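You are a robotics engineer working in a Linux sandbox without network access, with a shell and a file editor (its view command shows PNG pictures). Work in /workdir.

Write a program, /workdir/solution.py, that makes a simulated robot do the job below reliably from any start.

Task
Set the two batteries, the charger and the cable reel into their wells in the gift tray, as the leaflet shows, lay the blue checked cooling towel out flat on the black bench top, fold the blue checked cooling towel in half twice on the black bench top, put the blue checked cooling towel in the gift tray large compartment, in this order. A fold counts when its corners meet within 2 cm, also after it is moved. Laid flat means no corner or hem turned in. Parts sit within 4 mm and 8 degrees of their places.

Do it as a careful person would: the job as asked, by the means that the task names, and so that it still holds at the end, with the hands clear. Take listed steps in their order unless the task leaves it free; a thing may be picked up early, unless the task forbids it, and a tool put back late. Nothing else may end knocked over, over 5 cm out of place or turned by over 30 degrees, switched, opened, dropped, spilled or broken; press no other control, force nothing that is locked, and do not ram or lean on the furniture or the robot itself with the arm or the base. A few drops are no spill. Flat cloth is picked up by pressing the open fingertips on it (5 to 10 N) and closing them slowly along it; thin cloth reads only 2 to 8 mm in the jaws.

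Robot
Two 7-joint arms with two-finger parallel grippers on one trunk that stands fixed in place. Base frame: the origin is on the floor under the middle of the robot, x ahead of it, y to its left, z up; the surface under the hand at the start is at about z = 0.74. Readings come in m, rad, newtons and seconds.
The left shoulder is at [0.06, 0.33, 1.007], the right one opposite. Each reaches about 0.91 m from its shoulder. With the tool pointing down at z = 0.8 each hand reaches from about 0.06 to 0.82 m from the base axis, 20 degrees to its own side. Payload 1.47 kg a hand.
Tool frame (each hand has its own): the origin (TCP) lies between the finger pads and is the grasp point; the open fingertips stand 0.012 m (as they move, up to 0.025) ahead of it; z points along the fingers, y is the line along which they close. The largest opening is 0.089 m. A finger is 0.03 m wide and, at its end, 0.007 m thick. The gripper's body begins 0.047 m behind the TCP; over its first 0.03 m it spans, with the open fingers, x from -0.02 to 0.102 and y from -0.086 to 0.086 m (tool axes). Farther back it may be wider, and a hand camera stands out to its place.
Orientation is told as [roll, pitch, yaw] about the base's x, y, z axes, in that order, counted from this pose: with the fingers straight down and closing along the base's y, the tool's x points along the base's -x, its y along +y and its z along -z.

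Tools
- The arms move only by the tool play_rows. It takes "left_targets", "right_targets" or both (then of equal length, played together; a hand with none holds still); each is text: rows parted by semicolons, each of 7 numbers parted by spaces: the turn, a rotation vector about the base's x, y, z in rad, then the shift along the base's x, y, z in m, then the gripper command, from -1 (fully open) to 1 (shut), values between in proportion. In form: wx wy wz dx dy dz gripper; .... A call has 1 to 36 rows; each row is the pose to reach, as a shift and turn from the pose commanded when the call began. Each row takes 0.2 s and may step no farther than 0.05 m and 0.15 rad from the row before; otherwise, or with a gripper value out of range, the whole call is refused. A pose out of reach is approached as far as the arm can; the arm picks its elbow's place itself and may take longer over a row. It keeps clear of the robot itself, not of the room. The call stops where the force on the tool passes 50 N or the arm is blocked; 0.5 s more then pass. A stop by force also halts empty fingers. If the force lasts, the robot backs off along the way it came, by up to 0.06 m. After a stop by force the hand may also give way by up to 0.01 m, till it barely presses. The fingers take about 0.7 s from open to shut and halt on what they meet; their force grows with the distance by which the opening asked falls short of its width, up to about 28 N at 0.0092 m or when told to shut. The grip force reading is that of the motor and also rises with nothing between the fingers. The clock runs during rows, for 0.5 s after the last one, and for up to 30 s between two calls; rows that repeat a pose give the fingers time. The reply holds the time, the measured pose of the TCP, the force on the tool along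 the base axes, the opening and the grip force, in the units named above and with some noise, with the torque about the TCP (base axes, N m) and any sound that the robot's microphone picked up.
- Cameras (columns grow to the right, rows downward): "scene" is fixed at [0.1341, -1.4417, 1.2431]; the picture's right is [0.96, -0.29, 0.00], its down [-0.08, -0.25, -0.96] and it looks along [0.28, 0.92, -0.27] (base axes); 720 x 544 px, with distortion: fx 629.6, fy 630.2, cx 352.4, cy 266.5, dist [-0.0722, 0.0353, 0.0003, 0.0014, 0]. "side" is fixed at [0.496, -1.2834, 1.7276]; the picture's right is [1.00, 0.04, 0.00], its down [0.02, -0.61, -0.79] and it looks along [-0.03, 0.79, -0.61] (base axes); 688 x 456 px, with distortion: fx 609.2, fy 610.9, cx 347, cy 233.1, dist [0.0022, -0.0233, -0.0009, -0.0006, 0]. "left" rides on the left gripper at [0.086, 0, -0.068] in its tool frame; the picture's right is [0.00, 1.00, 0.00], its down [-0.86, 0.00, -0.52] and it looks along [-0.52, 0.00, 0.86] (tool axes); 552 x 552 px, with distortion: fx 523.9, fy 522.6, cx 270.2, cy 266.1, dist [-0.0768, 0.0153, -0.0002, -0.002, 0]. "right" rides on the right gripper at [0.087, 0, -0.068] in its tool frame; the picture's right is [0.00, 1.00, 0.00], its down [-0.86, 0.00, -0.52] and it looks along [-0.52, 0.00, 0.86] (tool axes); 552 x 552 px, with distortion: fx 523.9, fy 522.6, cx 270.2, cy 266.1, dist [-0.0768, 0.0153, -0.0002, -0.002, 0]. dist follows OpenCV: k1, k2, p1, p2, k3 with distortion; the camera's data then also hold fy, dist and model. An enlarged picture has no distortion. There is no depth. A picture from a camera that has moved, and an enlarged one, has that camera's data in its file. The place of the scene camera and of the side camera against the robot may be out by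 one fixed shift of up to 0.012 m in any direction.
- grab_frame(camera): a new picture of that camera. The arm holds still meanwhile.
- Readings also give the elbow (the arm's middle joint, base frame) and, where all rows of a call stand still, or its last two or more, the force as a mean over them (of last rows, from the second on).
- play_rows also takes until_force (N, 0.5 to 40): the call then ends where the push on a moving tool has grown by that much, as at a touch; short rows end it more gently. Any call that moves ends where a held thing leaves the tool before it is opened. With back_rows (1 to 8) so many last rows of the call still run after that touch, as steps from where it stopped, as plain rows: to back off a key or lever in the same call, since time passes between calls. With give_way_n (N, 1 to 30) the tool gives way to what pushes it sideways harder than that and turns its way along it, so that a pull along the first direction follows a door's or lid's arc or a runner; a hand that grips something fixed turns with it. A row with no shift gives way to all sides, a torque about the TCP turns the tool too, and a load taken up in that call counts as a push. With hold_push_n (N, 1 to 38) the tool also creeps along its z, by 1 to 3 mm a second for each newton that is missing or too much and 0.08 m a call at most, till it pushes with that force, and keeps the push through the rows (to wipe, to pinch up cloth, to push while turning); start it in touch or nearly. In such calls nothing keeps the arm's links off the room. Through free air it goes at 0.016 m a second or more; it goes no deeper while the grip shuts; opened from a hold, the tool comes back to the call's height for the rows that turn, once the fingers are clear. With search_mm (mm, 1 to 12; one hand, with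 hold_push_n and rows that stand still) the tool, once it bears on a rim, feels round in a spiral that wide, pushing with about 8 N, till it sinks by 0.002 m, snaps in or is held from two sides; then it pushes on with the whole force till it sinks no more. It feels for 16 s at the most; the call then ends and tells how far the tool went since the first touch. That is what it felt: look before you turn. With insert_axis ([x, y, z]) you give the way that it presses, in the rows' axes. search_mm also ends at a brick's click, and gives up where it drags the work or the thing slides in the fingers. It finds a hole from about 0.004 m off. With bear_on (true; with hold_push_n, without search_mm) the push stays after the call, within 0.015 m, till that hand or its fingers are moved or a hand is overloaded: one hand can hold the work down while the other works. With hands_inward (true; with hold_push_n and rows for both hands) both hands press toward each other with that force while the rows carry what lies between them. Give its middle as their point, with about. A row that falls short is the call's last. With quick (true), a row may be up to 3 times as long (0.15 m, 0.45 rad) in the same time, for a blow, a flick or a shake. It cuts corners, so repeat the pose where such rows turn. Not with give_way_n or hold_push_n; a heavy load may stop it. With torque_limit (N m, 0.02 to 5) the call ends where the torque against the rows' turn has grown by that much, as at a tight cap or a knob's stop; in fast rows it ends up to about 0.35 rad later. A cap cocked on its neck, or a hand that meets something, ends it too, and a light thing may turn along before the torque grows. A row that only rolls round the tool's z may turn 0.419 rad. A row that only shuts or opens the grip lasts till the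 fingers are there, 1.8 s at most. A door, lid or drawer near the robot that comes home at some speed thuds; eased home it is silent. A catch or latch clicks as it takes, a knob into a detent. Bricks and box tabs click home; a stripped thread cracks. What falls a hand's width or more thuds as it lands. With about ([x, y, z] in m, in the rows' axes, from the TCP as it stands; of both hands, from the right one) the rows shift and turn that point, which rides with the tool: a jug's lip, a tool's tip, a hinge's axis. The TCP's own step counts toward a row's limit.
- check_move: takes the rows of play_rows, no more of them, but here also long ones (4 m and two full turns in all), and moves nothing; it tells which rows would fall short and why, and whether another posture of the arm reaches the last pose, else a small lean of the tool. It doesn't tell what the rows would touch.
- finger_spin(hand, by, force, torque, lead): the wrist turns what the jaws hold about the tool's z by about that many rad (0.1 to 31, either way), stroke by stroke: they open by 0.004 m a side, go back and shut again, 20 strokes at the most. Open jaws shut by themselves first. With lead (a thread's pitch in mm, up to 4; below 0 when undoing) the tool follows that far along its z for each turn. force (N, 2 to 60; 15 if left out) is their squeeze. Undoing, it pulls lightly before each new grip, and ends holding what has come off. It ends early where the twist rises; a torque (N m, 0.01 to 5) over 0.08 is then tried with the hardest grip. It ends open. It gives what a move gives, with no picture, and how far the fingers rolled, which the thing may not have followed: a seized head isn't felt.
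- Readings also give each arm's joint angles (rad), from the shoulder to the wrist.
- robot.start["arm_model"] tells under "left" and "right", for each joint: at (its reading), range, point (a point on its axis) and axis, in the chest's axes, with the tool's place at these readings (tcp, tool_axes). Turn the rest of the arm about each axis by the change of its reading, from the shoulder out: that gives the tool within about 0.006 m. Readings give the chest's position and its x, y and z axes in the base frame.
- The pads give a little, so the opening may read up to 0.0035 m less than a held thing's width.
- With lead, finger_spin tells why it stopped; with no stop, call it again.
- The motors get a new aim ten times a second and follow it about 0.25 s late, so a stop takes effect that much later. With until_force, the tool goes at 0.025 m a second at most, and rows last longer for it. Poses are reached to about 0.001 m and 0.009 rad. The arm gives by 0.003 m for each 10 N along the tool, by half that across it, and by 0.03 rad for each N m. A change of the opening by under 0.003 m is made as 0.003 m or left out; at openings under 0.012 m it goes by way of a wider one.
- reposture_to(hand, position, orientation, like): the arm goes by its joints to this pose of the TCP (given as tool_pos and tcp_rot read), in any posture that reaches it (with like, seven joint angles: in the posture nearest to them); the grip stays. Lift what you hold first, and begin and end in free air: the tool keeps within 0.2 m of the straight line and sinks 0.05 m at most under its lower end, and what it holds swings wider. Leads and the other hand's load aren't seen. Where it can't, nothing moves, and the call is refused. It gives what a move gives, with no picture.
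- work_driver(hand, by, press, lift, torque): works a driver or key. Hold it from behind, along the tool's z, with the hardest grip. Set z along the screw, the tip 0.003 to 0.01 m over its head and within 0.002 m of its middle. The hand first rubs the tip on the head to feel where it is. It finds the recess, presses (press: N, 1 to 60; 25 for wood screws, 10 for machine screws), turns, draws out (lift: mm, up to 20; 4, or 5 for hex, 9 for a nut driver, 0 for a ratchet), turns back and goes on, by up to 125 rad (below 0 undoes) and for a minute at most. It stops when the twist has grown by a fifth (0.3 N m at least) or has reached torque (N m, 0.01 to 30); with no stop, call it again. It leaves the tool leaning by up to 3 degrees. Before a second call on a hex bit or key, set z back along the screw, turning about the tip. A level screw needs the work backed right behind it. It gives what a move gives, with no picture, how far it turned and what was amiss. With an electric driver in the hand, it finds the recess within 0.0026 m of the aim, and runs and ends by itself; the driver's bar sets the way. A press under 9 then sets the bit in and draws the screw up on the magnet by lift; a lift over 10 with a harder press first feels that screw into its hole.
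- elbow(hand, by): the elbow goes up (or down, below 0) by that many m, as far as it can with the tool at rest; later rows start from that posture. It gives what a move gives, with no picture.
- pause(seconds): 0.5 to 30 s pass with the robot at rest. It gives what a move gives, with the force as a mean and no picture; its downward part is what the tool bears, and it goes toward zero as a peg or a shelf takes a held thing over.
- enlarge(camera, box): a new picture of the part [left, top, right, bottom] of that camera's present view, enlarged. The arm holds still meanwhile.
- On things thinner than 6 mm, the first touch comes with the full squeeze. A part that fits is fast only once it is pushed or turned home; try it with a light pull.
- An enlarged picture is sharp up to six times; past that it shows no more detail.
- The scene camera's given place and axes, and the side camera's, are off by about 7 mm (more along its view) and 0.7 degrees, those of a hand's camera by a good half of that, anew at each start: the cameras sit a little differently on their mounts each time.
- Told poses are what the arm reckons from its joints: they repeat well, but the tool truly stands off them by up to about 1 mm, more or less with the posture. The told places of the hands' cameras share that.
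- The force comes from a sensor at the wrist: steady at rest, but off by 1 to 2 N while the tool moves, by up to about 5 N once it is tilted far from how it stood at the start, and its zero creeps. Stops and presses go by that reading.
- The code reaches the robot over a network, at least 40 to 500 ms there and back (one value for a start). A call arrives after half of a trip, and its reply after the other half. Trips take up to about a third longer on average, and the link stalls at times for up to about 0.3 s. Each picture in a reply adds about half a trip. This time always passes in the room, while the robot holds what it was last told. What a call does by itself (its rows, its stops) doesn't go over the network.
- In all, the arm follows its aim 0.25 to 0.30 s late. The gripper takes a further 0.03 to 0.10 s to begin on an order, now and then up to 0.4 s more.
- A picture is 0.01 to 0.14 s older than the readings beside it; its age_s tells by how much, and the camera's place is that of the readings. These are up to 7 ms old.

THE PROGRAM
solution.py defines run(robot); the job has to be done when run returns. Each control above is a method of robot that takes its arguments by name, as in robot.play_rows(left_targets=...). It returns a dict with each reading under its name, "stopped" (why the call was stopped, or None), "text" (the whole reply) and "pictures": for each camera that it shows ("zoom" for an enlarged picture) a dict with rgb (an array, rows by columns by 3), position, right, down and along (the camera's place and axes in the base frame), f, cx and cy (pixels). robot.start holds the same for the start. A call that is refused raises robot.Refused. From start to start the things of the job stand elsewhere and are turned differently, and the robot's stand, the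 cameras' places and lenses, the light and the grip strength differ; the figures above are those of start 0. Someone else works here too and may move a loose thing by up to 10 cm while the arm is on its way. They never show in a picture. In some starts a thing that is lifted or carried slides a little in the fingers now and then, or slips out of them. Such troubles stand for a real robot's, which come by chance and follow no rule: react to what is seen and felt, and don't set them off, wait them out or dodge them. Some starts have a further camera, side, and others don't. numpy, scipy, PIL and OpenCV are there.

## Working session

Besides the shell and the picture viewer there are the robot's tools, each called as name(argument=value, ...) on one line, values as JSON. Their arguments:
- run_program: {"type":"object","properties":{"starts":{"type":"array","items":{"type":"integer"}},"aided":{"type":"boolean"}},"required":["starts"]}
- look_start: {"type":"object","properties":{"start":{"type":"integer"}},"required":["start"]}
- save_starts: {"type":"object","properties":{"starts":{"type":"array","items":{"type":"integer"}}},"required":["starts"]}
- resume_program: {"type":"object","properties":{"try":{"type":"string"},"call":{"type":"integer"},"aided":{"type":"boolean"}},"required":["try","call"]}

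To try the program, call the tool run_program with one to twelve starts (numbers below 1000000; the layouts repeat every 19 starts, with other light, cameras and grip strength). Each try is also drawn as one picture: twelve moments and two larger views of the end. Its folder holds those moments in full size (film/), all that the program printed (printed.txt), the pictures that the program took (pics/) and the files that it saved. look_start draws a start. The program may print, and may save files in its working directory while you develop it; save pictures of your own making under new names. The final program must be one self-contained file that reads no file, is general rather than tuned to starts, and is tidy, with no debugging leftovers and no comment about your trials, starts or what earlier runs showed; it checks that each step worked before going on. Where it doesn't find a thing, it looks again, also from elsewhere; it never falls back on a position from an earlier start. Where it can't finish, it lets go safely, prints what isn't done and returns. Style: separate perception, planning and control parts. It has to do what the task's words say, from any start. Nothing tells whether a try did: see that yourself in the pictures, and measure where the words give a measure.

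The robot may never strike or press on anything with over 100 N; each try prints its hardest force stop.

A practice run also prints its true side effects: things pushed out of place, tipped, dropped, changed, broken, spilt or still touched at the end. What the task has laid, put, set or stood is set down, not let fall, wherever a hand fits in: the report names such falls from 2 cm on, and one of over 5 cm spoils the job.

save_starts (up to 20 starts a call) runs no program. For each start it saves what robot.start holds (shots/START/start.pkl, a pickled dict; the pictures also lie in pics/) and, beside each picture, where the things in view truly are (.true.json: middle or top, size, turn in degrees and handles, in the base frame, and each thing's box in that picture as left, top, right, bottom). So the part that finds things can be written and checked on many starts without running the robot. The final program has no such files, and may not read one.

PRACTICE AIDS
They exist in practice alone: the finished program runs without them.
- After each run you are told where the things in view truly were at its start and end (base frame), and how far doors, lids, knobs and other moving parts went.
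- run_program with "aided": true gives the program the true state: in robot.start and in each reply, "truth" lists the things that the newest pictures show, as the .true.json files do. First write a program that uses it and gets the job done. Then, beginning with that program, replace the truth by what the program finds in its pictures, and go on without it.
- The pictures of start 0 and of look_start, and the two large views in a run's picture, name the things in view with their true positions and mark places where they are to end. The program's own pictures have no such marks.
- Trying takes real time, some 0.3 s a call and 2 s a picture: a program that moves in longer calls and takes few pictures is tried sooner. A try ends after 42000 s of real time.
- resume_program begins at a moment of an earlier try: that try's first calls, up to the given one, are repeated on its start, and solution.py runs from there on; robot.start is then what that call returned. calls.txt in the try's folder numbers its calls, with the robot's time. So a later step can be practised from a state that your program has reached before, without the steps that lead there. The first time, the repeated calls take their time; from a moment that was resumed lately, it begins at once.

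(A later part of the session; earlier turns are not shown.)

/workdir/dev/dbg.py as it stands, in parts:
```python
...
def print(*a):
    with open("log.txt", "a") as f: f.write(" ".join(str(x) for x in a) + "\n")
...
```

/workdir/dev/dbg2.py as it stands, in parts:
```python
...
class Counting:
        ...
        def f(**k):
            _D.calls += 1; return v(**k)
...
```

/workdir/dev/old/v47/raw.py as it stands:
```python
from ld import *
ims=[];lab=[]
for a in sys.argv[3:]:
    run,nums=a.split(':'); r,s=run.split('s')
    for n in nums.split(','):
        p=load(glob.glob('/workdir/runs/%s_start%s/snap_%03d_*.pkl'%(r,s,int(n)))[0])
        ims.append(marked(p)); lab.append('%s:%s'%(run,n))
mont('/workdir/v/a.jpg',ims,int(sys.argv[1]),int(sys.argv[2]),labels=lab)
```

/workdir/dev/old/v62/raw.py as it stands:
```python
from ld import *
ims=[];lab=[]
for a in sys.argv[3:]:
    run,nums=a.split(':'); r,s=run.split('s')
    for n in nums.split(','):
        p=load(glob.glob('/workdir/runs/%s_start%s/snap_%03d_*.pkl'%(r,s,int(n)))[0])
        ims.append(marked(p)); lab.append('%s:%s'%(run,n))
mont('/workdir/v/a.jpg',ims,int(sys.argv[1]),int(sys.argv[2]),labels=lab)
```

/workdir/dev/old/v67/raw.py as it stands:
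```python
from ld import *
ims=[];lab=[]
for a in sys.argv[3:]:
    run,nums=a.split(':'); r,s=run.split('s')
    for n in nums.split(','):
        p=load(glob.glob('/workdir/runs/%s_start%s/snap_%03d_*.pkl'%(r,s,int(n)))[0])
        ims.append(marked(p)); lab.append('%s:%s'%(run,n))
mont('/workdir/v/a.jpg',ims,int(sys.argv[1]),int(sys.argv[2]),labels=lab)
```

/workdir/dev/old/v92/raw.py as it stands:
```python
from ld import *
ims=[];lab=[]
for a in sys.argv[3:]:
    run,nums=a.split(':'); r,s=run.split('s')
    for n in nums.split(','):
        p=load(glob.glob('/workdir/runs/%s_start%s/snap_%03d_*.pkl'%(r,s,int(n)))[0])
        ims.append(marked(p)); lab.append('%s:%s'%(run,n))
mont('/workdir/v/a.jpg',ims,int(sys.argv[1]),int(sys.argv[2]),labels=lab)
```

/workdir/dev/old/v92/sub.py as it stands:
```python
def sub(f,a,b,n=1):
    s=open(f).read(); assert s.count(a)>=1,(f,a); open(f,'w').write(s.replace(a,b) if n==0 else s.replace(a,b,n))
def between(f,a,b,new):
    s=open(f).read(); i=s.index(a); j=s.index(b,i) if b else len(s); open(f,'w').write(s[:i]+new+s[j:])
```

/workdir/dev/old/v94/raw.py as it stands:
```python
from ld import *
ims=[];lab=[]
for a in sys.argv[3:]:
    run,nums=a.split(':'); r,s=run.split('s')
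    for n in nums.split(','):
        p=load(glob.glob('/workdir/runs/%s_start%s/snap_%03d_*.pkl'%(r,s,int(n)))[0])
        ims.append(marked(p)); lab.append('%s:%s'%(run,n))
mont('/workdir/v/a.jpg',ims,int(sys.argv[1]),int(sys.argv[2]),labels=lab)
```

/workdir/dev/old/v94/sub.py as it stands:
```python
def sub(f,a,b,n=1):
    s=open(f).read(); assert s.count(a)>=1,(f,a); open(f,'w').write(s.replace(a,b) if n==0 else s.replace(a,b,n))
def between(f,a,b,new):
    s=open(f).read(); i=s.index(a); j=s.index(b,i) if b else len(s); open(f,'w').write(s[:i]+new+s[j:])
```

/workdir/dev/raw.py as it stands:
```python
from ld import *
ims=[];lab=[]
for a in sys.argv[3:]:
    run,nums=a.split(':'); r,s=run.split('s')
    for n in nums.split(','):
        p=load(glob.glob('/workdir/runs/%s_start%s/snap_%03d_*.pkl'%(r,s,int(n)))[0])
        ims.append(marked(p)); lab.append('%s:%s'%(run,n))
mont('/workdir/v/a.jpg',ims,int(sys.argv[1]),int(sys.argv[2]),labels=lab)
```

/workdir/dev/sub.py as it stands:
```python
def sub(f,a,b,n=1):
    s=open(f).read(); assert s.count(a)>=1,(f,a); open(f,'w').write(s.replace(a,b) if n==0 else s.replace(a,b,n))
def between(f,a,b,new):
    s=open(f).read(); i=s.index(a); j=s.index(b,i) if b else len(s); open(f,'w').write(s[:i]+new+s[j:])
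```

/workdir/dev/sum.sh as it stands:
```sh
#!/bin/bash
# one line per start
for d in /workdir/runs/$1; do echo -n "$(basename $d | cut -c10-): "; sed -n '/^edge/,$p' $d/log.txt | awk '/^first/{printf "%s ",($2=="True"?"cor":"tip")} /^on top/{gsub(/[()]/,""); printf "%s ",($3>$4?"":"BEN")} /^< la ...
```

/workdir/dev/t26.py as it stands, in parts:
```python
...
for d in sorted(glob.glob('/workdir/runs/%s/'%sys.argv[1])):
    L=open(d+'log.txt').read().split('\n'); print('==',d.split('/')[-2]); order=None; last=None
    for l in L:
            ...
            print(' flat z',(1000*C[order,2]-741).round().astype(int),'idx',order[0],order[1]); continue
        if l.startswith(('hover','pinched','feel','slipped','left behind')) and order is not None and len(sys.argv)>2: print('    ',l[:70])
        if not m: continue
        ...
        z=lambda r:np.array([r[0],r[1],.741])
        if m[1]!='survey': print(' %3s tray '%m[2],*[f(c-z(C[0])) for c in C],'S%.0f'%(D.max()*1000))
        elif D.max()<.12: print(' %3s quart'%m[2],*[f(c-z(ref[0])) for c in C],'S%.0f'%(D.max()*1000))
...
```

run_program(starts=[79,80,81,82,83,84,85,86,87,88,89,90], aided=true)

```text
start 79: the program ran to its end; ended at 849 s after 404 calls; force stops 0; side effects: none; picture: runs/096_start79/film.png
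truly, at the start (base frame, m): gift battery middle [0.286, -0.175, 0.749], turned 32.0 degrees; gift battery middle [0.322, -0.037, 0.749], turned 176.0 degrees; charger middle [0.314, -0.354, 0.751], turned 91.0 degrees; cable reel middle [0.31, 0.077, 0.749], turned -21.0 degrees; blue checked cooling towel middle [0.591, 0.446, 0.757], its own corners [[0.529, 0.505, 0.741], [0.493, 0.44, 0.741], [0.719, 0.452, 0.742], [0.753, 0.472, 0.741]], 29% lying open; black bench top top [0.62, 0.13, 0.74], turned 90.0 degrees; gift tray large compartment top [0.51, -0.141, 0.744], turned -90.0 degrees; gift tray middle [0.51, -0.19, 0.755], turned -90.0 degrees; leaflet middle [0.849, -0.127, 0.873], turned -93.0 degrees
truly, at the end (base frame, m): gift battery middle [0.455, -0.292, 0.753], turned 0.0 degrees; gift battery middle [0.415, -0.292, 0.753], turned 0.0 degrees; charger middle [0.516, -0.292, 0.755], turned -90.0 degrees; cable reel middle [0.588, -0.292, 0.753], turned -55.0 degrees; blue checked cooling towel middle [0.503, -0.14, 0.748], its own corners [[0.41, -0.07, 0.747], [0.409, -0.067, 0.745], [0.41, -0.069, 0.753], [0.408, -0.069, 0.752]], 26% lying open; black bench top top [0.62, 0.13, 0.74], turned 90.0 degrees; gift tray large compartment top [0.509, -0.142, 0.744], turned -90.0 degrees

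start 80: the program ran to its end; ended at 624 s after 308 calls; force stops 0; side effects: none; picture: runs/096_start80/film.png
truly, at the start (base frame, m): gift battery middle [0.376, 0.132, 0.749], turned 64.0 degrees; gift battery middle [0.321, -0.077, 0.749], turned 61.0 degrees; charger middle [0.429, -0.449, 0.751], turned 168.0 degrees; cable reel middle [0.43, -0.004, 0.749], turned -61.0 degrees; blue checked cooling towel middle [0.573, 0.427, 0.756], its own corners [[0.507, 0.471, 0.741], [0.468, 0.399, 0.741], [0.692, 0.441, 0.741], [0.69, 0.535, 0.741]], 31% lying open; black bench top top [0.62, 0.08, 0.74], turned 90.0 degrees; gift tray large compartment top [0.51, -0.191, 0.744], turned -90.0 degrees; gift tray middle [0.51, -0.24, 0.755], turned -90.0 degrees; leaflet middle [0.795, -0.241, 0.873], turned -78.0 degrees
truly, at the end (base frame, m): gift battery middle [0.457, -0.34, 0.753], turned 0.0 degrees; gift battery middle [0.417, -0.339, 0.754], turned 0.0 degrees; charger middle [0.518, -0.34, 0.755], turned -90.0 degrees; cable reel middle [0.59, -0.34, 0.753], turned -58.0 degrees; blue checked cooling towel middle [0.364, 0.127, 0.745], its own corners [[0.304, 0.028, 0.748], [0.304, 0.023, 0.747], [0.289, 0.066, 0.767], [0.303, 0.08, 0.748]], 27% lying open; black bench top top [0.62, 0.08, 0.74], turned 90.0 degrees; gift tray large compartment top [0.51, -0.191, 0.744], turned -90.0 degrees
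Not done: the towel flat, folded twice and into the tray (the towel does not lie folded in the tray)

start 81: the program ran to its end; ended at 807 s after 447 calls; force stops 0; side effects: none; picture: runs/096_start81/film.png
truly, at the start (base frame, m): gift battery middle [0.317, -0.113, 0.749], turned 12.0 degrees; gift battery middle [0.326, -0.209, 0.749], turned 50.0 degrees; charger middle [0.404, -0.402, 0.751], turned 16.0 degrees; cable reel middle [0.35, 0.033, 0.749], turned 7.0 degrees; blue checked cooling towel middle [0.567, 0.47, 0.758], its own corners [[0.529, 0.548, 0.741], [0.461, 0.5, 0.741], [0.695, 0.42, 0.749], [0.695, 0.502, 0.741]], 27% lying open; black bench top top [0.62, 0.13, 0.74], turned 90.0 degrees; gift tray large compartment top [0.51, -0.141, 0.744], turned -90.0 degrees; gift tray middle [0.51, -0.19, 0.755], turned -90.0 degrees; leaflet middle [0.824, -0.18, 0.873], turned -80.0 degrees
truly, at the end (base frame, m): gift battery middle [0.416, -0.289, 0.754], turned 0.0 degrees; gift battery middle [0.459, -0.288, 0.754], turned 0.0 degrees; charger middle [0.517, -0.288, 0.755], turned -90.0 degrees; cable reel middle [0.59, -0.29, 0.753], turned -18.0 degrees; blue checked cooling towel middle [0.52, -0.142, 0.748], its own corners [[0.433, -0.065, 0.755], [0.431, -0.067, 0.754], [0.432, -0.067, 0.751], [0.43, -0.065, 0.75]], 26% lying open; black bench top top [0.62, 0.13, 0.74], turned 90.0 degrees; gift tray large compartment top [0.51, -0.14, 0.744], turned -90.0 degrees

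start 82: the program ran to its end; ended at 749 s after 409 calls; force stops 0; side effects: none; picture: runs/096_start82/film.png
truly, at the start (base frame, m): gift battery middle [0.492, 0.223, 0.749], turned -96.0 degrees; gift battery middle [0.323, -0.044, 0.749], turned -94.0 degrees; charger middle [0.322, -0.263, 0.751], turned 9.0 degrees; cable reel middle [0.473, 0.093, 0.749], turned -98.0 degrees; blue checked cooling towel middle [0.56, 0.485, 0.757], its own corners [[0.533, 0.569, 0.741], [0.462, 0.522, 0.741], [0.642, 0.404, 0.749], [0.724, 0.524, 0.741]], 32% lying open; black bench top top [0.62, 0.13, 0.74], turned 90.0 degrees; gift tray large compartment top [0.51, -0.141, 0.744], turned -90.0 degrees; gift tray middle [0.51, -0.19, 0.755], turned -90.0 degrees; leaflet middle [0.77, -0.144, 0.873], turned -93.0 degrees
truly, at the end (base frame, m): gift battery middle [0.416, -0.29, 0.754], turned 0.0 degrees; gift battery middle [0.457, -0.289, 0.753], turned 0.0 degrees; charger middle [0.519, -0.291, 0.755], turned -90.0 degrees; cable reel middle [0.589, -0.291, 0.753], turned -100.0 degrees; blue checked cooling towel middle [0.503, -0.138, 0.748], its own corners [[0.41, -0.072, 0.75], [0.407, -0.068, 0.745], [0.41, -0.067, 0.757], [0.409, -0.069, 0.755]], 26% lying open; black bench top top [0.62, 0.13, 0.74], turned 90.0 degrees; gift tray large compartment top [0.51, -0.141, 0.744], turned -90.0 degrees

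start 83: the program ran to its end; ended at 743 s after 432 calls; force stops 0; side effects: none; picture: runs/096_start83/film.png
truly, at the start (base frame, m): gift battery middle [0.409, 0.118, 0.749], turned -82.0 degrees; gift battery middle [0.265, -0.27, 0.749], turned -175.0 degrees; charger middle [0.384, -0.498, 0.751], turned 147.0 degrees; cable reel middle [0.284, -0.079, 0.749], turned -93.0 degrees; blue checked cooling towel middle [0.419, 0.325, 0.758], its own corners [[0.397, 0.416, 0.741], [0.326, 0.383, 0.741], [0.5, 0.247, 0.741], [0.558, 0.369, 0.741]], 27% lying open; black bench top top [0.57, 0.03, 0.74], turned 90.0 degrees; gift tray large compartment top [0.46, -0.241, 0.744], turned -90.0 degrees; gift tray middle [0.46, -0.29, 0.755], turned -90.0 degrees; leaflet middle [0.78, -0.241, 0.873], turned -100.0 degrees
truly, at the end (base frame, m): gift battery middle [0.366, -0.387, 0.754], turned 0.0 degrees; gift battery middle [0.407, -0.388, 0.754], turned 0.0 degrees; charger middle [0.467, -0.388, 0.755], turned -90.0 degrees; cable reel middle [0.538, -0.39, 0.753], turned -133.0 degrees; blue checked cooling towel middle [0.459, -0.238, 0.748], its own corners [[0.365, -0.172, 0.749], [0.365, -0.165, 0.752], [0.369, -0.169, 0.757], [0.367, -0.172, 0.753]], 26% lying open; black bench top top [0.57, 0.03, 0.74], turned 90.0 degrees; gift tray large compartment top [0.46, -0.24, 0.744], turned -90.0 degrees; gift tray middle [0.46, -0.289, 0.755], turned -90.0 degrees

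start 84: the program ran to its end; ended at 939 s after 561 calls; force stops 0; side effects: none; picture: runs/096_start84/film.png
truly, at the start (base frame, m): gift battery middle [0.387, -0.179, 0.749], turned 14.0 degrees; gift battery middle [0.445, 0.004, 0.749], turned -126.0 degrees; charger middle [0.369, -0.394, 0.751], turned 27.0 degrees; cable reel middle [0.524, -0.04, 0.749], turned -97.0 degrees; blue checked cooling towel middle [0.635, 0.386, 0.756], its own corners [[0.574, 0.431, 0.741], [0.522, 0.37, 0.741], [0.751, 0.408, 0.742], [0.757, 0.475, 0.741]], 30% lying open; black bench top top [0.67, -0.02, 0.74], turned 90.0 degrees; gift tray large compartment top [0.56, -0.291, 0.744], turned -90.0 degrees; gift tray middle [0.56, -0.34, 0.755], turned -90.0 degrees
truly, at the end (base frame, m): gift battery middle [0.508, -0.44, 0.753], turned -1.0 degrees; gift battery middle [0.464, -0.44, 0.753], turned 0.0 degrees; charger middle [0.568, -0.441, 0.755], turned -90.0 degrees; cable reel middle [0.637, -0.442, 0.753], turned -79.0 degrees; blue checked cooling towel middle [0.554, -0.281, 0.748], its own corners [[0.463, -0.215, 0.748], [0.462, -0.208, 0.751], [0.463, -0.208, 0.753], [0.459, -0.212, 0.753]], 25% lying open; black bench top top [0.67, -0.02, 0.74], turned 90.0 degrees; gift tray large compartment top [0.56, -0.291, 0.744], turned -90.0 degrees

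start 85: the program ran to its end; ended at 511 s after 276 calls; force stops 0; side effects: none; picture: runs/096_start85/film.png
truly, at the start (base frame, m): gift battery middle [0.348, 0.13, 0.749], turned 67.0 degrees; gift battery middle [0.258, -0.061, 0.749], turned 134.0 degrees; charger middle [0.29, -0.245, 0.751], turned -84.0 degrees; cable reel middle [0.391, 0.022, 0.749], turned -31.0 degrees; blue checked cooling towel middle [0.494, 0.434, 0.76], its own corners [[0.416, 0.488, 0.742], [0.397, 0.412, 0.741], [0.63, 0.461, 0.741], [0.601, 0.529, 0.741]], 27% lying open; black bench top top [0.57, 0.13, 0.74], turned 90.0 degrees; gift tray large compartment top [0.46, -0.141, 0.744], turned -90.0 degrees; gift tray middle [0.46, -0.19, 0.755], turned -90.0 degrees; leaflet middle [0.746, -0.04, 0.873], turned -86.0 degrees
truly, at the end (base frame, m): gift battery middle [0.407, -0.29, 0.754], turned 0.0 degrees; gift battery middle [0.367, -0.29, 0.754], turned 0.0 degrees; charger middle [0.467, -0.291, 0.755], turned -90.0 degrees; cable reel middle [0.539, -0.289, 0.753], turned -34.0 degrees; blue checked cooling towel middle [0.34, 0.175, 0.746], its own corners [[0.286, 0.059, 0.743], [0.284, 0.056, 0.741], [0.223, 0.235, 0.745], [0.318, 0.06, 0.744]], 31% lying open; black bench top top [0.57, 0.13, 0.74], turned 90.0 degrees; gift tray large compartment top [0.46, -0.141, 0.744], turned -90.0 degrees
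Not done: the towel flat, folded twice and into the tray (the towel does not lie folded in the tray)

start 86: the program ran to its end; ended at 886 s after 421 calls; force stops 0; side effects: none; picture: runs/096_start86/film.png
truly, at the start (base frame, m): gift battery middle [0.28, -0.245, 0.749], turned -168.0 degrees; gift battery middle [0.399, -0.455, 0.749], turned 145.0 degrees; charger middle [0.341, -0.277, 0.751], turned 60.0 degrees; cable reel middle [0.408, 0.089, 0.749], turned 85.0 degrees; blue checked cooling towel middle [0.589, 0.377, 0.757], its own corners [[0.544, 0.443, 0.741], [0.48, 0.394, 0.741], [0.72, 0.384, 0.741], [0.745, 0.411, 0.741]], 29% lying open; black bench top top [0.62, 0.08, 0.74], turned 90.0 degrees; gift tray large compartment top [0.51, -0.191, 0.744], turned -90.0 degrees; gift tray middle [0.51, -0.24, 0.755], turned -90.0 degrees
truly, at the end (base frame, m): gift battery middle [0.415, -0.341, 0.754], turned 0.0 degrees; gift battery middle [0.457, -0.342, 0.753], turned 0.0 degrees; charger middle [0.518, -0.341, 0.755], turned -89.0 degrees; cable reel middle [0.59, -0.34, 0.753], turned 84.0 degrees; blue checked cooling towel middle [0.375, 0.233, 0.742], its own corners [[0.315, 0.418, 0.759], [0.304, 0.43, 0.741], [0.303, 0.036, 0.741], [0.316, 0.049, 0.753]], 52% lying open; black bench top top [0.62, 0.08, 0.74], turned 90.0 degrees; gift tray large compartment top [0.51, -0.191, 0.744], turned -90.0 degrees
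Not done: the towel flat, folded twice and into the tray (time cap)

start 87: the program ran to its end; ended at 702 s after 386 calls; force stops 0; side effects: none; picture: runs/096_start87/film.png
truly, at the start (base frame, m): gift battery middle [0.49, -0.01, 0.749], turned -141.0 degrees; gift battery middle [0.355, -0.306, 0.749], turned -179.0 degrees; charger middle [0.358, -0.419, 0.751], turned -47.0 degrees; cable reel middle [0.409, 0.049, 0.749], turned -171.0 degrees; blue checked cooling towel middle [0.617, 0.351, 0.758], its own corners [[0.564, 0.42, 0.741], [0.512, 0.369, 0.741], [0.723, 0.357, 0.741], [0.75, 0.43, 0.741]], 32% lying open; black bench top top [0.67, 0.03, 0.74], turned 90.0 degrees; gift tray large compartment top [0.56, -0.241, 0.744], turned -90.0 degrees; gift tray middle [0.56, -0.29, 0.755], turned -90.0 degrees
truly, at the end (base frame, m): gift battery middle [0.467, -0.391, 0.754], turned 1.0 degrees; gift battery middle [0.508, -0.391, 0.754], turned 0.0 degrees; charger middle [0.569, -0.39, 0.755], turned -90.0 degrees; cable reel middle [0.642, -0.39, 0.753], turned -177.0 degrees; blue checked cooling towel middle [0.557, -0.237, 0.748], its own corners [[0.463, -0.166, 0.751], [0.461, -0.167, 0.745], [0.467, -0.165, 0.759], [0.465, -0.167, 0.758]], 25% lying open; black bench top top [0.67, 0.03, 0.74], turned 90.0 degrees; gift tray large compartment top [0.56, -0.241, 0.744], turned -90.0 degrees

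start 88: the program ran to its end; ended at 844 s after 474 calls; force stops 0; side effects: none; picture: runs/096_start88/film.png
truly, at the start (base frame, m): gift battery middle [0.34, -0.268, 0.749], turned 11.0 degrees; gift battery middle [0.418, -0.079, 0.749], turned -89.0 degrees; charger middle [0.367, -0.394, 0.751], turned -54.0 degrees; cable reel middle [0.383, 0.064, 0.749], turned 15.0 degrees; blue checked cooling towel middle [0.627, 0.29, 0.757], its own corners [[0.604, 0.367, 0.741], [0.526, 0.345, 0.741], [0.735, 0.192, 0.741], [0.791, 0.271, 0.741]], 30% lying open; black bench top top [0.67, 0.03, 0.74], turned 90.0 degrees; gift tray large compartment top [0.56, -0.241, 0.744], turned -90.0 degrees; gift tray middle [0.56, -0.29, 0.755], turned -90.0 degrees; leaflet middle [0.831, -0.193, 0.873], turned -83.0 degrees
truly, at the end (base frame, m): gift battery middle [0.508, -0.388, 0.753], turned 0.0 degrees; gift battery middle [0.465, -0.387, 0.753], turned 0.0 degrees; charger middle [0.568, -0.388, 0.755], turned -91.0 degrees; cable reel middle [0.639, -0.389, 0.753], turned 0.0 degrees; blue checked cooling towel middle [0.564, -0.243, 0.748], its own corners [[0.472, -0.171, 0.752], [0.468, -0.176, 0.749], [0.475, -0.171, 0.749], [0.472, -0.171, 0.748]], 26% lying open; black bench top top [0.67, 0.03, 0.74], turned 90.0 degrees; gift tray large compartment top [0.56, -0.239, 0.744], turned -90.0 degrees

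start 89: the program ran to its end; ended at 723 s after 390 calls; force stops 0; side effects: none; picture: runs/096_start89/film.png
truly, at the start (base frame, m): gift battery middle [0.45, 0.07, 0.749], turned -116.0 degrees; gift battery middle [0.34, 0.155, 0.749], turned 25.0 degrees; charger middle [0.344, -0.428, 0.751], turned 5.0 degrees; cable reel middle [0.528, 0.108, 0.749], turned 87.0 degrees; blue checked cooling towel middle [0.49, 0.427, 0.756], its own corners [[0.427, 0.487, 0.741], [0.39, 0.432, 0.741], [0.615, 0.4, 0.741], [0.609, 0.527, 0.741]], 31% lying open; black bench top top [0.62, 0.08, 0.74], turned 90.0 degrees; gift tray large compartment top [0.51, -0.191, 0.744], turned -90.0 degrees; gift tray middle [0.51, -0.24, 0.755], turned -90.0 degrees; leaflet middle [0.777, -0.197, 0.873], turned -87.0 degrees
truly, at the end (base frame, m): gift battery middle [0.417, -0.339, 0.754], turned 0.0 degrees; gift battery middle [0.459, -0.34, 0.753], turned 0.0 degrees; charger middle [0.518, -0.34, 0.755], turned -90.0 degrees; cable reel middle [0.59, -0.341, 0.753], turned 86.0 degrees; blue checked cooling towel middle [0.504, -0.187, 0.748], its own corners [[0.413, -0.121, 0.747], [0.411, -0.116, 0.745], [0.411, -0.116, 0.753], [0.408, -0.12, 0.746]], 26% lying open; black bench top top [0.62, 0.08, 0.74], turned 90.0 degrees; gift tray large compartment top [0.51, -0.191, 0.744], turned -90.0 degrees

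start 90: the program ran to its end; ended at 972 s after 563 calls; force stops 0; side effects: none; picture: runs/096_start90/film.png
truly, at the start (base frame, m): gift battery middle [0.526, 0.14, 0.749], turned 128.0 degrees; gift battery middle [0.4, 0.003, 0.749], turned -158.0 degrees; charger middle [0.355, -0.36, 0.751], turned -145.0 degrees; cable reel middle [0.369, -0.113, 0.749], turned -49.0 degrees; blue checked cooling towel middle [0.56, 0.375, 0.76], its own corners [[0.518, 0.443, 0.741], [0.476, 0.4, 0.741], [0.687, 0.356, 0.741], [0.681, 0.423, 0.746]], 24% lying open; black bench top top [0.67, 0.08, 0.74], turned 90.0 degrees; gift tray large compartment top [0.56, -0.191, 0.744], turned -90.0 degrees; gift tray middle [0.56, -0.24, 0.755], turned -90.0 degrees
truly, at the end (base frame, m): gift battery middle [0.507, -0.341, 0.753], turned 0.0 degrees; gift battery middle [0.467, -0.343, 0.754], turned 1.0 degrees; charger middle [0.569, -0.341, 0.755], turned -90.0 degrees; cable reel middle [0.639, -0.343, 0.753], turned 40.0 degrees; blue checked cooling towel middle [0.556, -0.194, 0.748], its own corners [[0.465, -0.123, 0.745], [0.467, -0.121, 0.746], [0.467, -0.121, 0.752], [0.471, -0.126, 0.762]], 26% lying open; black bench top top [0.67, 0.08, 0.74], turned 90.0 degrees; gift tray large compartment top [0.56, -0.193, 0.744], turned -90.0 degrees
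```

```bash
cd /workdir/dev; ./sum.sh '096_*' | sed -E 's/feel[^]]*\]//'; sed -i "s/m=re.match(r'(survey|in tray|packed) (\\\\d+)',l)/m=re.match(r'(survey|in tray|packed|stage) (\\\\d+)',l)/" t26.py; cat > /tmp/p.py <<'E'
from sub import *
sub('t26.py',"        if m[1]!='survey':","""        if m[1]=='stage':
            if D.max()>.15: print(' %3s %-7s'%(m[2],l.split()[2]),*[f(c-z(r)) for c,r in zip(C,ref[[0,0,3,3]])])
            elif '-t' in sys.argv: print(' %3s %-7s'%(m[2],l.split()[2]),*[f(c-z(C[0])) for c in C],'S%.0f'%(D.max()*1000))
        elif m[1]!='survey':""")
sub('t26.py',"and len(sys.argv)>2:","and '-v' in sys.argv:")
sub('t26.py',"print('==',d.split('/')[-2]);","print('==',d.split('/')[-2],*[l[:18] for l in L if l.startswith('VARIANT')]);")
E
PYTHONPATH=. python3 /tmp/p.py; python3 t26.py '096_*' | grep -v -E "hover|unheld"
```

```text
79: 28 cor BEN tri LAY 99 99 F1 50 50 F2 25 25 25  TOW S8 t3271
80: 30 cor tri LAY 99 99 F1 50 50 F2 26 t2101
81: 27 cor tri 52 cor tri LAY 99 99 F1 50 50 F2 26 25 25  TOW S6 t3390
82: 32 cor tri LAY 99 99 F1 51 50 F2 26 25 25  TOW S12 t2888
83: 26 cor BEN tri LAY 99 99 F1 50 50 F2 26 25 25  TOW S9 t3189
84: 30 cor tri LAY 101 101 F1 50 50 F2 26 25 25  TOW S9 t3159
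85: 26 cor LAY 100 100 F1 50 50 F2 31 t1591
86: 28 cor slip tri 58 LAY 90 LAY 98 LAY 99 100 LAY 99 100 F1 t3367
87: 32 cor tri LAY 99 99 F1 50 50 F2 26 25 25  TOW S15 t2696
88: 30 cor tri 58 cor tri LAY 100 100 F1 50 50 F2 26 26 25 25  TOW S9 t3535
89: 30 cor BEN tri LAY 100 100 F1 50 50 F2 26 25 25  TOW S9 t3065
90: 24 cor tri BEN 55 cor tri LAY 99 100 LAY 100 100 F1 50 50 F2 25 25 24  TOW S18 t3677
== 096_start79 VARIANT (1 0.000) 
 flat z [ 0 14  9 12] idx 1 0
  44 half    -3  -4  0 |   -4   2  2 |    0  -5  5 |    1  -2  4 |
  45 half    -3  -4  0 |   -1   0  2 |    3  -4  5 |    1  -2  3 |
  48 pressed   -3  -4  0 |   -1   0  3 |    3  -4  5 |    1  -2  3 |
  49 swept     -3  -4  0 |   -1   0  3 |   18 -17 13 |   13 -15 10 |
  50 shut      -3  -4  0 |   -1   0  3 |   18 -20  9 |   14 -18  7 |
  51 lifted    -3  -4  0 |   -1   0  3 |   16 -34 22 |   11 -33 18 |
  54 quart   -3  -4  0 |   -1   0  3 |    0   1  9 |   -1   7 11 | S16
  55 quart   -3  -4  0 |   -1   0  2 |   -1   0  7 |   -5   5  7 | S12
  56 quart   -3  -4  0 |   -1  -1  2 |   -1  -2  7 |   -1  -3  9 | S9
  69 tray     0   0  4 |    0  -3  6 |   -1  -2 10 |    0  -2 12 | S8
  71 tray     0   0  4 |    1  -3  6 |   -1  -2 11 |    1  -2 12 | S8
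== 096_start80 VARIANT (1 0.005) 
 flat z [ 9 11 10  4] idx 1 0
  47 half    -3  -2  7 |   -4   8  7 |   -1   1  3 |   -3   1  2 |
  48 half    -1  -2  6 |   -2   3  7 |    0   0  3 |    0   0  1 |
  51 pressed   -2  -2  4 |   -2   4  4 |    0   0  3 |    0   0  1 |
  52 swept     -2  -2  5 |   -2   4  4 |   19  -2  1 |   17  -3  0 |
  53 shut      -2  -2  5 |   -2   4  4 |   22  -6  6 |   20  -7  5 |
  54 lifted    -2  -2  4 |   -2   4  4 |   18 -21 20 |   13  -2  0 |
  57 quart   -1  -2  6 |   -1   3  7 |   -2  55  7 |  -16  41 26 | S57
== 096_start81 VARIANT (0 0.005) 
 flat z [9 0 9 3] idx 3 2
  52 half     1   0  8 |   -2   5  7 |    1  -5  0 |    3  -3  0 |
  53 half     0  -2  7 |   -1   0  8 |    4  -5  2 |    4  -2  0 |
  56 pressed    0  -2  7 |   -1   0  8 |    4  -5  2 |    4  -2  0 |
  57 swept      0  -2  7 |   -1   0  8 |   18 -16  7 |   13 -13  3 |
  58 shut       0  -2  7 |   -1   0  8 |   16 -20  8 |   10 -20  2 |
  59 lifted     0  -2  7 |   -1   0  8 |   18 -30 23 |   12 -31 14 |
  62 quart    0  -3  6 |    0  -1  7 |    1   2  8 |   -2  11 17 | S18
  63 quart   -1  -3  5 |    0  -1  6 |    1   2  8 |   -3   7 12 | S12
  64 quart   -1  -3  5 |    0  -1  6 |    0   0  9 |   -2   0 11 | S7
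  77 tray     0   0  9 |    2  -2 10 |    1  -2 13 |    3   0 14 | S6
  78 tray     0   0  9 |    2  -2 10 |    1  -2 13 |    3   0 14 | S6
== 096_start82 VARIANT (1 0.000) 
 flat z [3 7 8 3] idx 1 0
  49 half    -6  -3  4 |    6   2  6 |    5  -6  2 |    2  -1  0 |
  50 half    -6  -3  1 |   -2   1  7 |    6  -5  2 |    2  -1  0 |
  53 pressed   -6  -3  2 |   -2   2  8 |    6  -5  2 |    2  -1  0 |
  54 swept     -6  -3  1 |   -2   2  8 |   21 -18 25 |   17 -24 15 |
  55 shut      -6  -3  1 |   -2   2  8 |   22 -17 25 |   23 -18 15 |
  56 lifted    -6  -3  1 |   -2   2  8 |   21 -31 40 |   23 -32 29 |
  59 quart   -6  -4  0 |   -2   0  6 |   -4   0 10 |   -3   5 14 | S17
  60 quart   -6  -5  0 |   -3   0  5 |   -7   0  9 |   -9   1 10 | S12
  61 quart   -6  -5  0 |   -3   0  5 |   -5   0  9 |   -6  -1 11 | S12
  74 tray     0   0  4 |    2  -4  9 |    2  -1 14 |    3   2 16 | S13
  76 tray     0   0  4 |    3  -4  9 |    2  -1 14 |    3   1 16 | S12
== 096_start83 VARIANT (1 0.005) 
 flat z [ 9 16  9  0] idx 1 0
  48 half    -2  -3  8 |   -4   5  5 |    4  -4  2 |    1  -1  0 |
  49 half    -2  -3  8 |    4  -2  4 |    5  -2  2 |    1  -1  0 |
  52 pressed   -2  -2  8 |    4  -2  5 |    5  -2  2 |    1  -1  0 |
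  53 swept     -2  -2  8 |    4  -1  5 |   20 -24 19 |   12 -24 12 |
  54 shut      -2  -2  8 |    4  -1  5 |   17 -24 13 |   10 -28  6 |
  55 lifted    -2  -2  8 |    4  -1  5 |   14 -44 26 |    7 -47 19 |
  58 quart   -2  -3  8 |    4  -2  4 |    1   1  9 |   -2   8 13 | S15
  59 quart   -3  -3  7 |    4  -2  3 |    1   1  9 |   -5   5 12 | S15
  60 quart   -3  -4  7 |    4  -2  3 |    0   0  9 |   -2  -1 12 | S11
  73 tray     0   0 11 |    0  -6  8 |    1  -7 12 |    3  -4 17 | S10
  75 tray     0   0 11 |    0  -7  8 |    2  -7 12 |    4  -4 16 | S9
== 096_start84 VARIANT (0 0.005) 
 flat z [ 9  4 10  5] idx 1 0
  83 half    -4  -4  8 |   -2   2 10 |    4  -1  4 |    3   2  3 |
  84 half    -4  -4  8 |    2  -3  4 |    9   2  3 |    3   2  3 |
  87 pressed   -4  -4  8 |    2  -3  4 |    9   2  3 |    3   2  3 |
  88 swept     -4  -4  8 |    2  -2  4 |   23 -15 17 |   17  -8 15 |
  89 shut      -4  -4  8 |    2  -2  4 |   25 -13 16 |   19  -7 10 |
  90 lifted    -4  -4  8 |    2  -2  4 |   29 -26 23 |   23 -19 19 |
  93 quart   -4  -4  8 |    2  -2  4 |   -3   0 11 |  -10   8 15 | S19
  94 quart   -4  -4  7 |    2  -2  3 |   -5  -1  8 |  -13   4  6 | S16
  95 quart   -5  -4  7 |    2  -2  3 |   -1  -7  7 |   -3  -6  7 | S8
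 108 tray     0   0 10 |    0  -7  8 |   -4  -3 13 |    1   1 12 | S9
 110 tray     0   0 10 |    1  -7  7 |   -3  -4 12 |    1   0 12 | S9
== 096_start85 VARIANT (1 0.000) 
 flat z [ 0 13  8  1] idx 1 0
  44 half     1  -1  0 |    0   4  3 |    7  -5 10 |    0   1  0 |
  45 half     3   0  0 |    6   0  2 |    4  -2  9 |    2   0  0 |
  48 pressed    3   0  0 |    8   2  6 |    4  -2  9 |    2   0  0 |
  49 swept      3   0  0 |    7   2  6 |   19 -21 27 |   17 -29 12 |
  50 shut       3   0  0 |    7   4  9 |   20 -21 25 |   18 -27 11 |
  51 lifted     3   0  0 |    7   4  7 |   23 -32 42 |   22 -34 28 |
  54 other
== 096_start86 VARIANT (1 0.005) 
 flat z [0 3 0 0] idx 2 3
== 096_start87 VARIANT (0 0.005) 
 flat z [ 5  1 10  1] idx 1 0
  43 half     0  -5  4 |    1   0  9 |    3  -6  2 |    2  -2  0 |
  44 half     2  -5  0 |   -1  -2  6 |    5  -4  2 |    2  -2  0 |
  47 pressed    2  -5  0 |   -1  -2  6 |    5  -4  2 |    2  -2  0 |
  48 swept      2  -5  2 |   -1  -1  7 |   19 -18  7 |   12 -14  6 |
  49 shut       2  -5  2 |   -1  -1  7 |   15 -24  6 |    8 -22  2 |
  50 lifted     2  -5  2 |   -1  -1  7 |   16 -38 19 |    8 -37 15 |
  53 quart    2  -5  0 |   -2  -2  6 |    1   3 13 |   -6  10 16 | S23
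  54 quart    1  -6  0 |   -2  -2  5 |    0   2 11 |   -6   4 11 | S16
  55 quart    1  -6  0 |   -2  -2  4 |   -1   1 11 |    0  -1 13 | S14
  68 tray     0   0  4 |    2   1 10 |    4   0 17 |    5   1 18 | S15
  70 tray     0   0  4 |    2   1 10 |    4   0 17 |    6   2 18 | S15
== 096_start88 VARIANT (1 0.000) 
 flat z [ 9  0  8 15] idx 3 2
  52 half     6   0  8 |    3   7  6 |   -2   1  3 |    0   5  2 |
  53 half     6  -1  7 |    2   2  7 |    1   3  2 |    1   5  0 |
  56 pressed    7   0  8 |    2   2  8 |    1   3  2 |    1   5  0 |
  57 swept      7   0  8 |    2   2  8 |   28   1 12 |   24   0 12 |
  58 shut       7   0  8 |    2   2  8 |   20  -1 17 |   25  -2 13 |
  59 lifted     7   0  8 |    2   2  8 |   20 -17 34 |   16 -26 29 |
  62 quart    6  -1  7 |    2   2  7 |    2   5 14 |   12  74  8 | S75
  63 quart    6  -1  7 |    2   2  7 |    1   2  8 |  -20  31  0 | S42
  64 quart    4  -2  3 |    3   0  4 |    9  -7  4 |    9  -7  7 | S10
  65 quart    4  -3  3 |    3   0  4 |    9  -7  4 |    8  -1  7 | S9
  78 tray     0   0  7 |    4  -1  8 |   -4  -4  8 |    0  -1 11 | S9
  80 tray     0   0  7 |    3   0  8 |   -4  -5  8 |    0   0 11 | S9
== 096_start89 VARIANT (1 0.005) 
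 flat z [ 0 13 11  1] idx 1 0
  45 half    -1  -3  0 |   -2   6  3 |   11  -7 10 |   -1  -1  1 |
  46 half     0  -3  0 |    5  -1  2 |    5  -3 10 |   -1  -1  1 |
  49 pressed    0  -3  0 |    5   0  2 |    5  -3 10 |   -1  -1  1 |
  50 swept      0  -3  0 |    5   0  2 |   25 -15 29 |   19 -11 12 |
  51 shut       0  -3  0 |    5   0  2 |   29 -22 31 |   23 -14  7 |
  52 lifted     0  -3  0 |    5   0  2 |   23 -37 48 |   15 -32 27 |
  55 quart    0  -3  0 |    5   0  2 |    4  -3  2 |   -4  10  7 | S16
  56 quart   -1  -3  0 |    5   0  2 |    0  -4  1 |   -9   4  8 | S16
  57 quart    0  -3  0 |    5  -1  2 |    4  -6  1 |    1  -4  9 | S9
  70 tray     0   0  4 |    1  -6  6 |   -3  -3  5 |    0   0 12 | S9
  72 tray     0   0  4 |    2  -5  6 |   -3  -4  5 |    0   0 12 | S9
== 096_start90 VARIANT (0 0.005) 
 flat z [0 9 0 6] idx 0 1
  63 half     6  -2  0 |    1   8  5 |    0  -4 15 |    1   0  8 |
  64 half     6  -2  0 |    3   4  4 |    0  -3 12 |    1   0  8 |
  67 pressed    6  -2  0 |    3   4  4 |    1  -3 13 |    1   0  8 |
  68 swept      6  -2  0 |    3   5  4 |   14 -21 32 |   25 -12  8 |
  69 shut       6  -2  0 |    3   5  4 |   15 -20 30 |   24 -14  8 |
  70 lifted     6  -2  0 |    3   5  4 |   11 -36 45 |   24 -28 21 |
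  73 quart    6  -2  0 |    2   5  0 |    1  11  8 |   11  16 18 | S26
  74 quart    6  -2  0 |    1   4  0 |    0  10  7 |    3  12 14 | S20
  75 quart    6  -2  0 |    1   3  0 |    3   3  8 |    5   4 14 | S15
  88 tray     0   0  4 |    1   2  5 |    2   2 11 |    6  -3 21 | S18
  90 tray     0   0  4 |    2   2  5 |    2   2 11 |    6  -3 21 | S18
```

```bash
cd /workdir/dev; for s in 80 85; do awk '/== fold_across/{f=1} f' ../runs/096_start$s/log.txt | cut -c1-200; done; grep -h "^feel" ../runs/096_start*/log.txt; python3 raw.py 4 330 096s80:52,54,55,57 096s85:49,51,52,54
```

```text
== fold_across call 273
hover left 49 [0.35  0.423] [0. 0.] 0.000 0.000
stage 50 hover [0.35  0.408 0.091] 89.000
  touch 2.000 0.986 9.270 -9.458
stage 51 pressed [0.351 0.409 0.001] 60.800
stage 52 swept [0.353 0.381 0.001] 12.200
stage 53 shut [0.352 0.379 0.003] 2.900
pinched 2.900
stage 54 lifted [0.351 0.367 0.018] 2.600
stage 56 unheld [0.351 0.367 0.018] 2.600
survey 57 call 306 0.266 ([169. 214. 149. 163.] 33 (0 15 1 0)) 4,-21,7 4,-26,6 -11,17,26 3,31,7 SPREAD 57
END 624.300 2101.975
== fold_across call 241
hover left 46 [0.338 0.454] [0. 0.] 0.000 0.000
stage 47 hover [0.337 0.44  0.091] 88.900
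  touch 2.000 0.286 9.860 6.498
stage 48 pressed [0.338 0.44  0.   ] 61.600
stage 49 swept [0.339 0.418 0.001] 11.200
stage 50 shut [0.339 0.416 0.002] 2.900
pinched 2.900
stage 51 lifted [0.337 0.403 0.018] 2.500
stage 53 unheld [0.338 0.403 0.018] 2.500
survey 54 call 274 0.316 None [[0.286,0.059,0.743],[0.284,0.056,0.741],[0.223,0.235,0.745],[0.318,0.06,0.744]] 0.310 
END 510.700 1591.693
feel [4.861 4.961 4.561 4.161 3.661 3.061]
feel [4.861 5.061 4.661 4.261 3.661 3.161]
feel [4.561 5.061 4.461 4.361 3.361 3.361]
feel [5.061 4.861 4.661 4.061 3.061 3.461]
feel [4.861 5.061 4.761 4.461 3.061 3.361]
feel [5.261 5.261 5.361 4.861 4.161 3.961]
feel [4.861 4.761 4.661 3.761 2.461 3.361]
feel [4.661 4.861 4.661 4.261 3.561 3.562]
feel [5.261 5.561 5.161 4.761 4.061 3.561]
```

View /workdir/v/a.jpg

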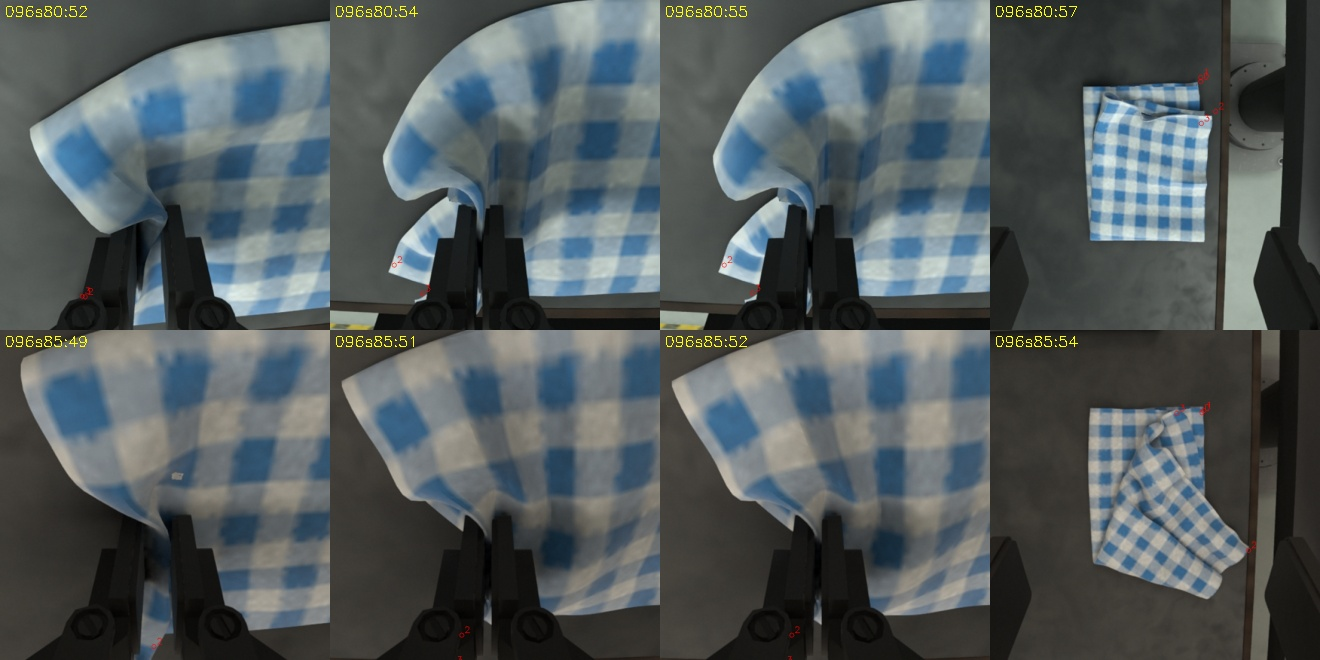

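```bash
cd /workdir/dev; for d in ../runs/096_start*; do echo -n "$(basename $d | cut -c2-3,10-): $(grep VARIANT $d/log.txt | cut -c9-18) "; awk '/^== fold_across/{f=1; printf "F2 "} /^== tow/{f=1; printf " TOW "} /^pinched/{if(f) printf "[p%.1f] ",$2} /^stage.*lifted/{printf "L%.1f ",$NF} /^  touch/{if(f) printf "%.1f/%.1f/%d ",$2,$3,$5} /^left beh/{printf "lb "} /^== lap 1/{exit} END{print ""}' $d/log.txt; done; python3 t26.py '096_start8[123]' -t | grep -E "==|towed|pressed .*S|swept .*S|lifted .*S"; python3 raw.py 5 260 096s79:51 096s81:59 096s82:56 096s83:55 096s84:90 096s87:50 096s88:59 096s89:52 096s90:70 095s76:51
```

```text
9679: (1 0.000)  F2 2.0/0.9/-9 [p6.7] L4.8  TOW 4.0/2.2/41 5.0/2.0/9 [p4.8] L4.4 
9680: (1 0.005)  F2 2.0/1.0/-9 [p2.9] L2.6 
9681: (0 0.005)  F2 2.0/1.1/-6 [p6.8] L6.8  TOW 4.0/0.6/52 5.0/0.6/16 5.5/0.8/2 [p4.8] L3.7 
9682: (1 0.000)  F2 2.0/0.5/-1 [p7.2] L5.3  TOW 4.0/2.3/45 5.0/2.6/0 [p4.3] L3.6 
9683: (1 0.005)  F2 2.0/0.8/0 [p5.2] L5.2  TOW 4.0/2.6/41 5.0/2.6/-1 [p6.0] L3.6 
9684: (0 0.005)  F2 2.0/0.9/-7 [p8.4] L5.5  TOW 4.0/3.2/20 4.7/3.1/15 5.1/3.2/-7 [p4.3] L4.1 
9685: (1 0.000)  F2 2.0/0.3/6 [p2.9] L2.5 
9686: (1 0.005)  
9687: (0 0.005)  F2 2.0/1.6/-4 [p6.5] L6.0  TOW 4.0/3.5/42 5.0/3.5/3 [p3.9] L3.6 
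9688: (1 0.000)  F2 2.0/1.2/-2 [p6.0] L2.7  TOW 4.0/1.9/30 5.0/1.8/4 [p4.8] L4.4 
9689: (1 0.005)  F2 2.0/0.5/9 [p4.7] L4.7  TOW 4.0/1.9/19 4.6/1.9/-2 [p6.5] L4.3 
9690: (0 0.005)  F2 2.0/1.2/-9 [p5.6] L4.8  TOW 4.0/0.9/15 4.4/0.6/-1 [p4.8] L4.4 
== 096_start81 VARIANT (0 0.005) 
  68 pressed    0   0  4 |    1   1  5 |    1   3  8 |   -1   3 10 | S7
  69 swept      0   0  4 |    1   1  5 |    1   3  8 |   -1   4  9 | S6
  71 lifted     0   0  4 |    1   1  5 |    1   2  8 |   -1   3  9 | S6
  72 towed      0   0  5 |    1   1  6 |    1   3  9 |    0   4  9 | S6
  73 towed      0   0  5 |    1   0  6 |    2   2  8 |    2   4  9 | S6
  74 towed      0   0  5 |    2   0  6 |    4   1  9 |    4   3  9 | S6
  75 towed      0   0  1 |    1  -2  3 |    2  -2  4 |    5  -2  4 | S6
  76 towed      0   0  9 |    2  -2 10 |    1  -2 13 |    3   0 14 | S6
== 096_start82 VARIANT (1 0.000) 
  65 pressed    0   0  0 |    4   5  5 |    1   5  9 |   -1   4 10 | S11
  66 swept      0   0  0 |    3   5  5 |    1   4  9 |   -1   5 10 | S11
  68 lifted     0   0  0 |    4   5  5 |    1   4  9 |    0   4 10 | S11
  69 towed      0   0  0 |    5   4  5 |    2   4  9 |    1   5 10 | S11
  70 towed      0   0  0 |    6   1  5 |    4   2  9 |    3   4 11 | S12
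  71 towed      0   0  0 |    6  -2  5 |    5   0  9 |    5   2 11 | S12
  72 towed      0   0  0 |   -1  -5  3 |    2  -2  5 |    4  -2  5 | S7
  73 towed      0   0  4 |    2  -4  9 |    2  -1 14 |    3   1 16 | S12
== 096_start83 VARIANT (1 0.005) 
  64 pressed    0   0  6 |    7   1  3 |    5   3  8 |    2   3 12 | S10
  65 swept      0   0  6 |    7   1  3 |    5   3  8 |    2   3 11 | S10
  67 lifted     0   0  6 |    7   2  4 |    5   3  8 |    2   4 11 | S9
  68 towed      0   0  6 |    6   0  4 |    4   2  8 |    2   4 12 | S10
  69 towed      0   0  6 |    6  -3  4 |    5   0  8 |    3   3 11 | S10
  70 towed      0   0  6 |    3  -5  4 |    4  -2  8 |    4   1 11 | S9
  71 towed      0   0  1 |   -6  -5  2 |   -4  -6  7 |   -2  -3 12 | S12
  72 towed      0   0 11 |    0  -6  8 |    1  -7 12 |    3  -5 16 | S9
```

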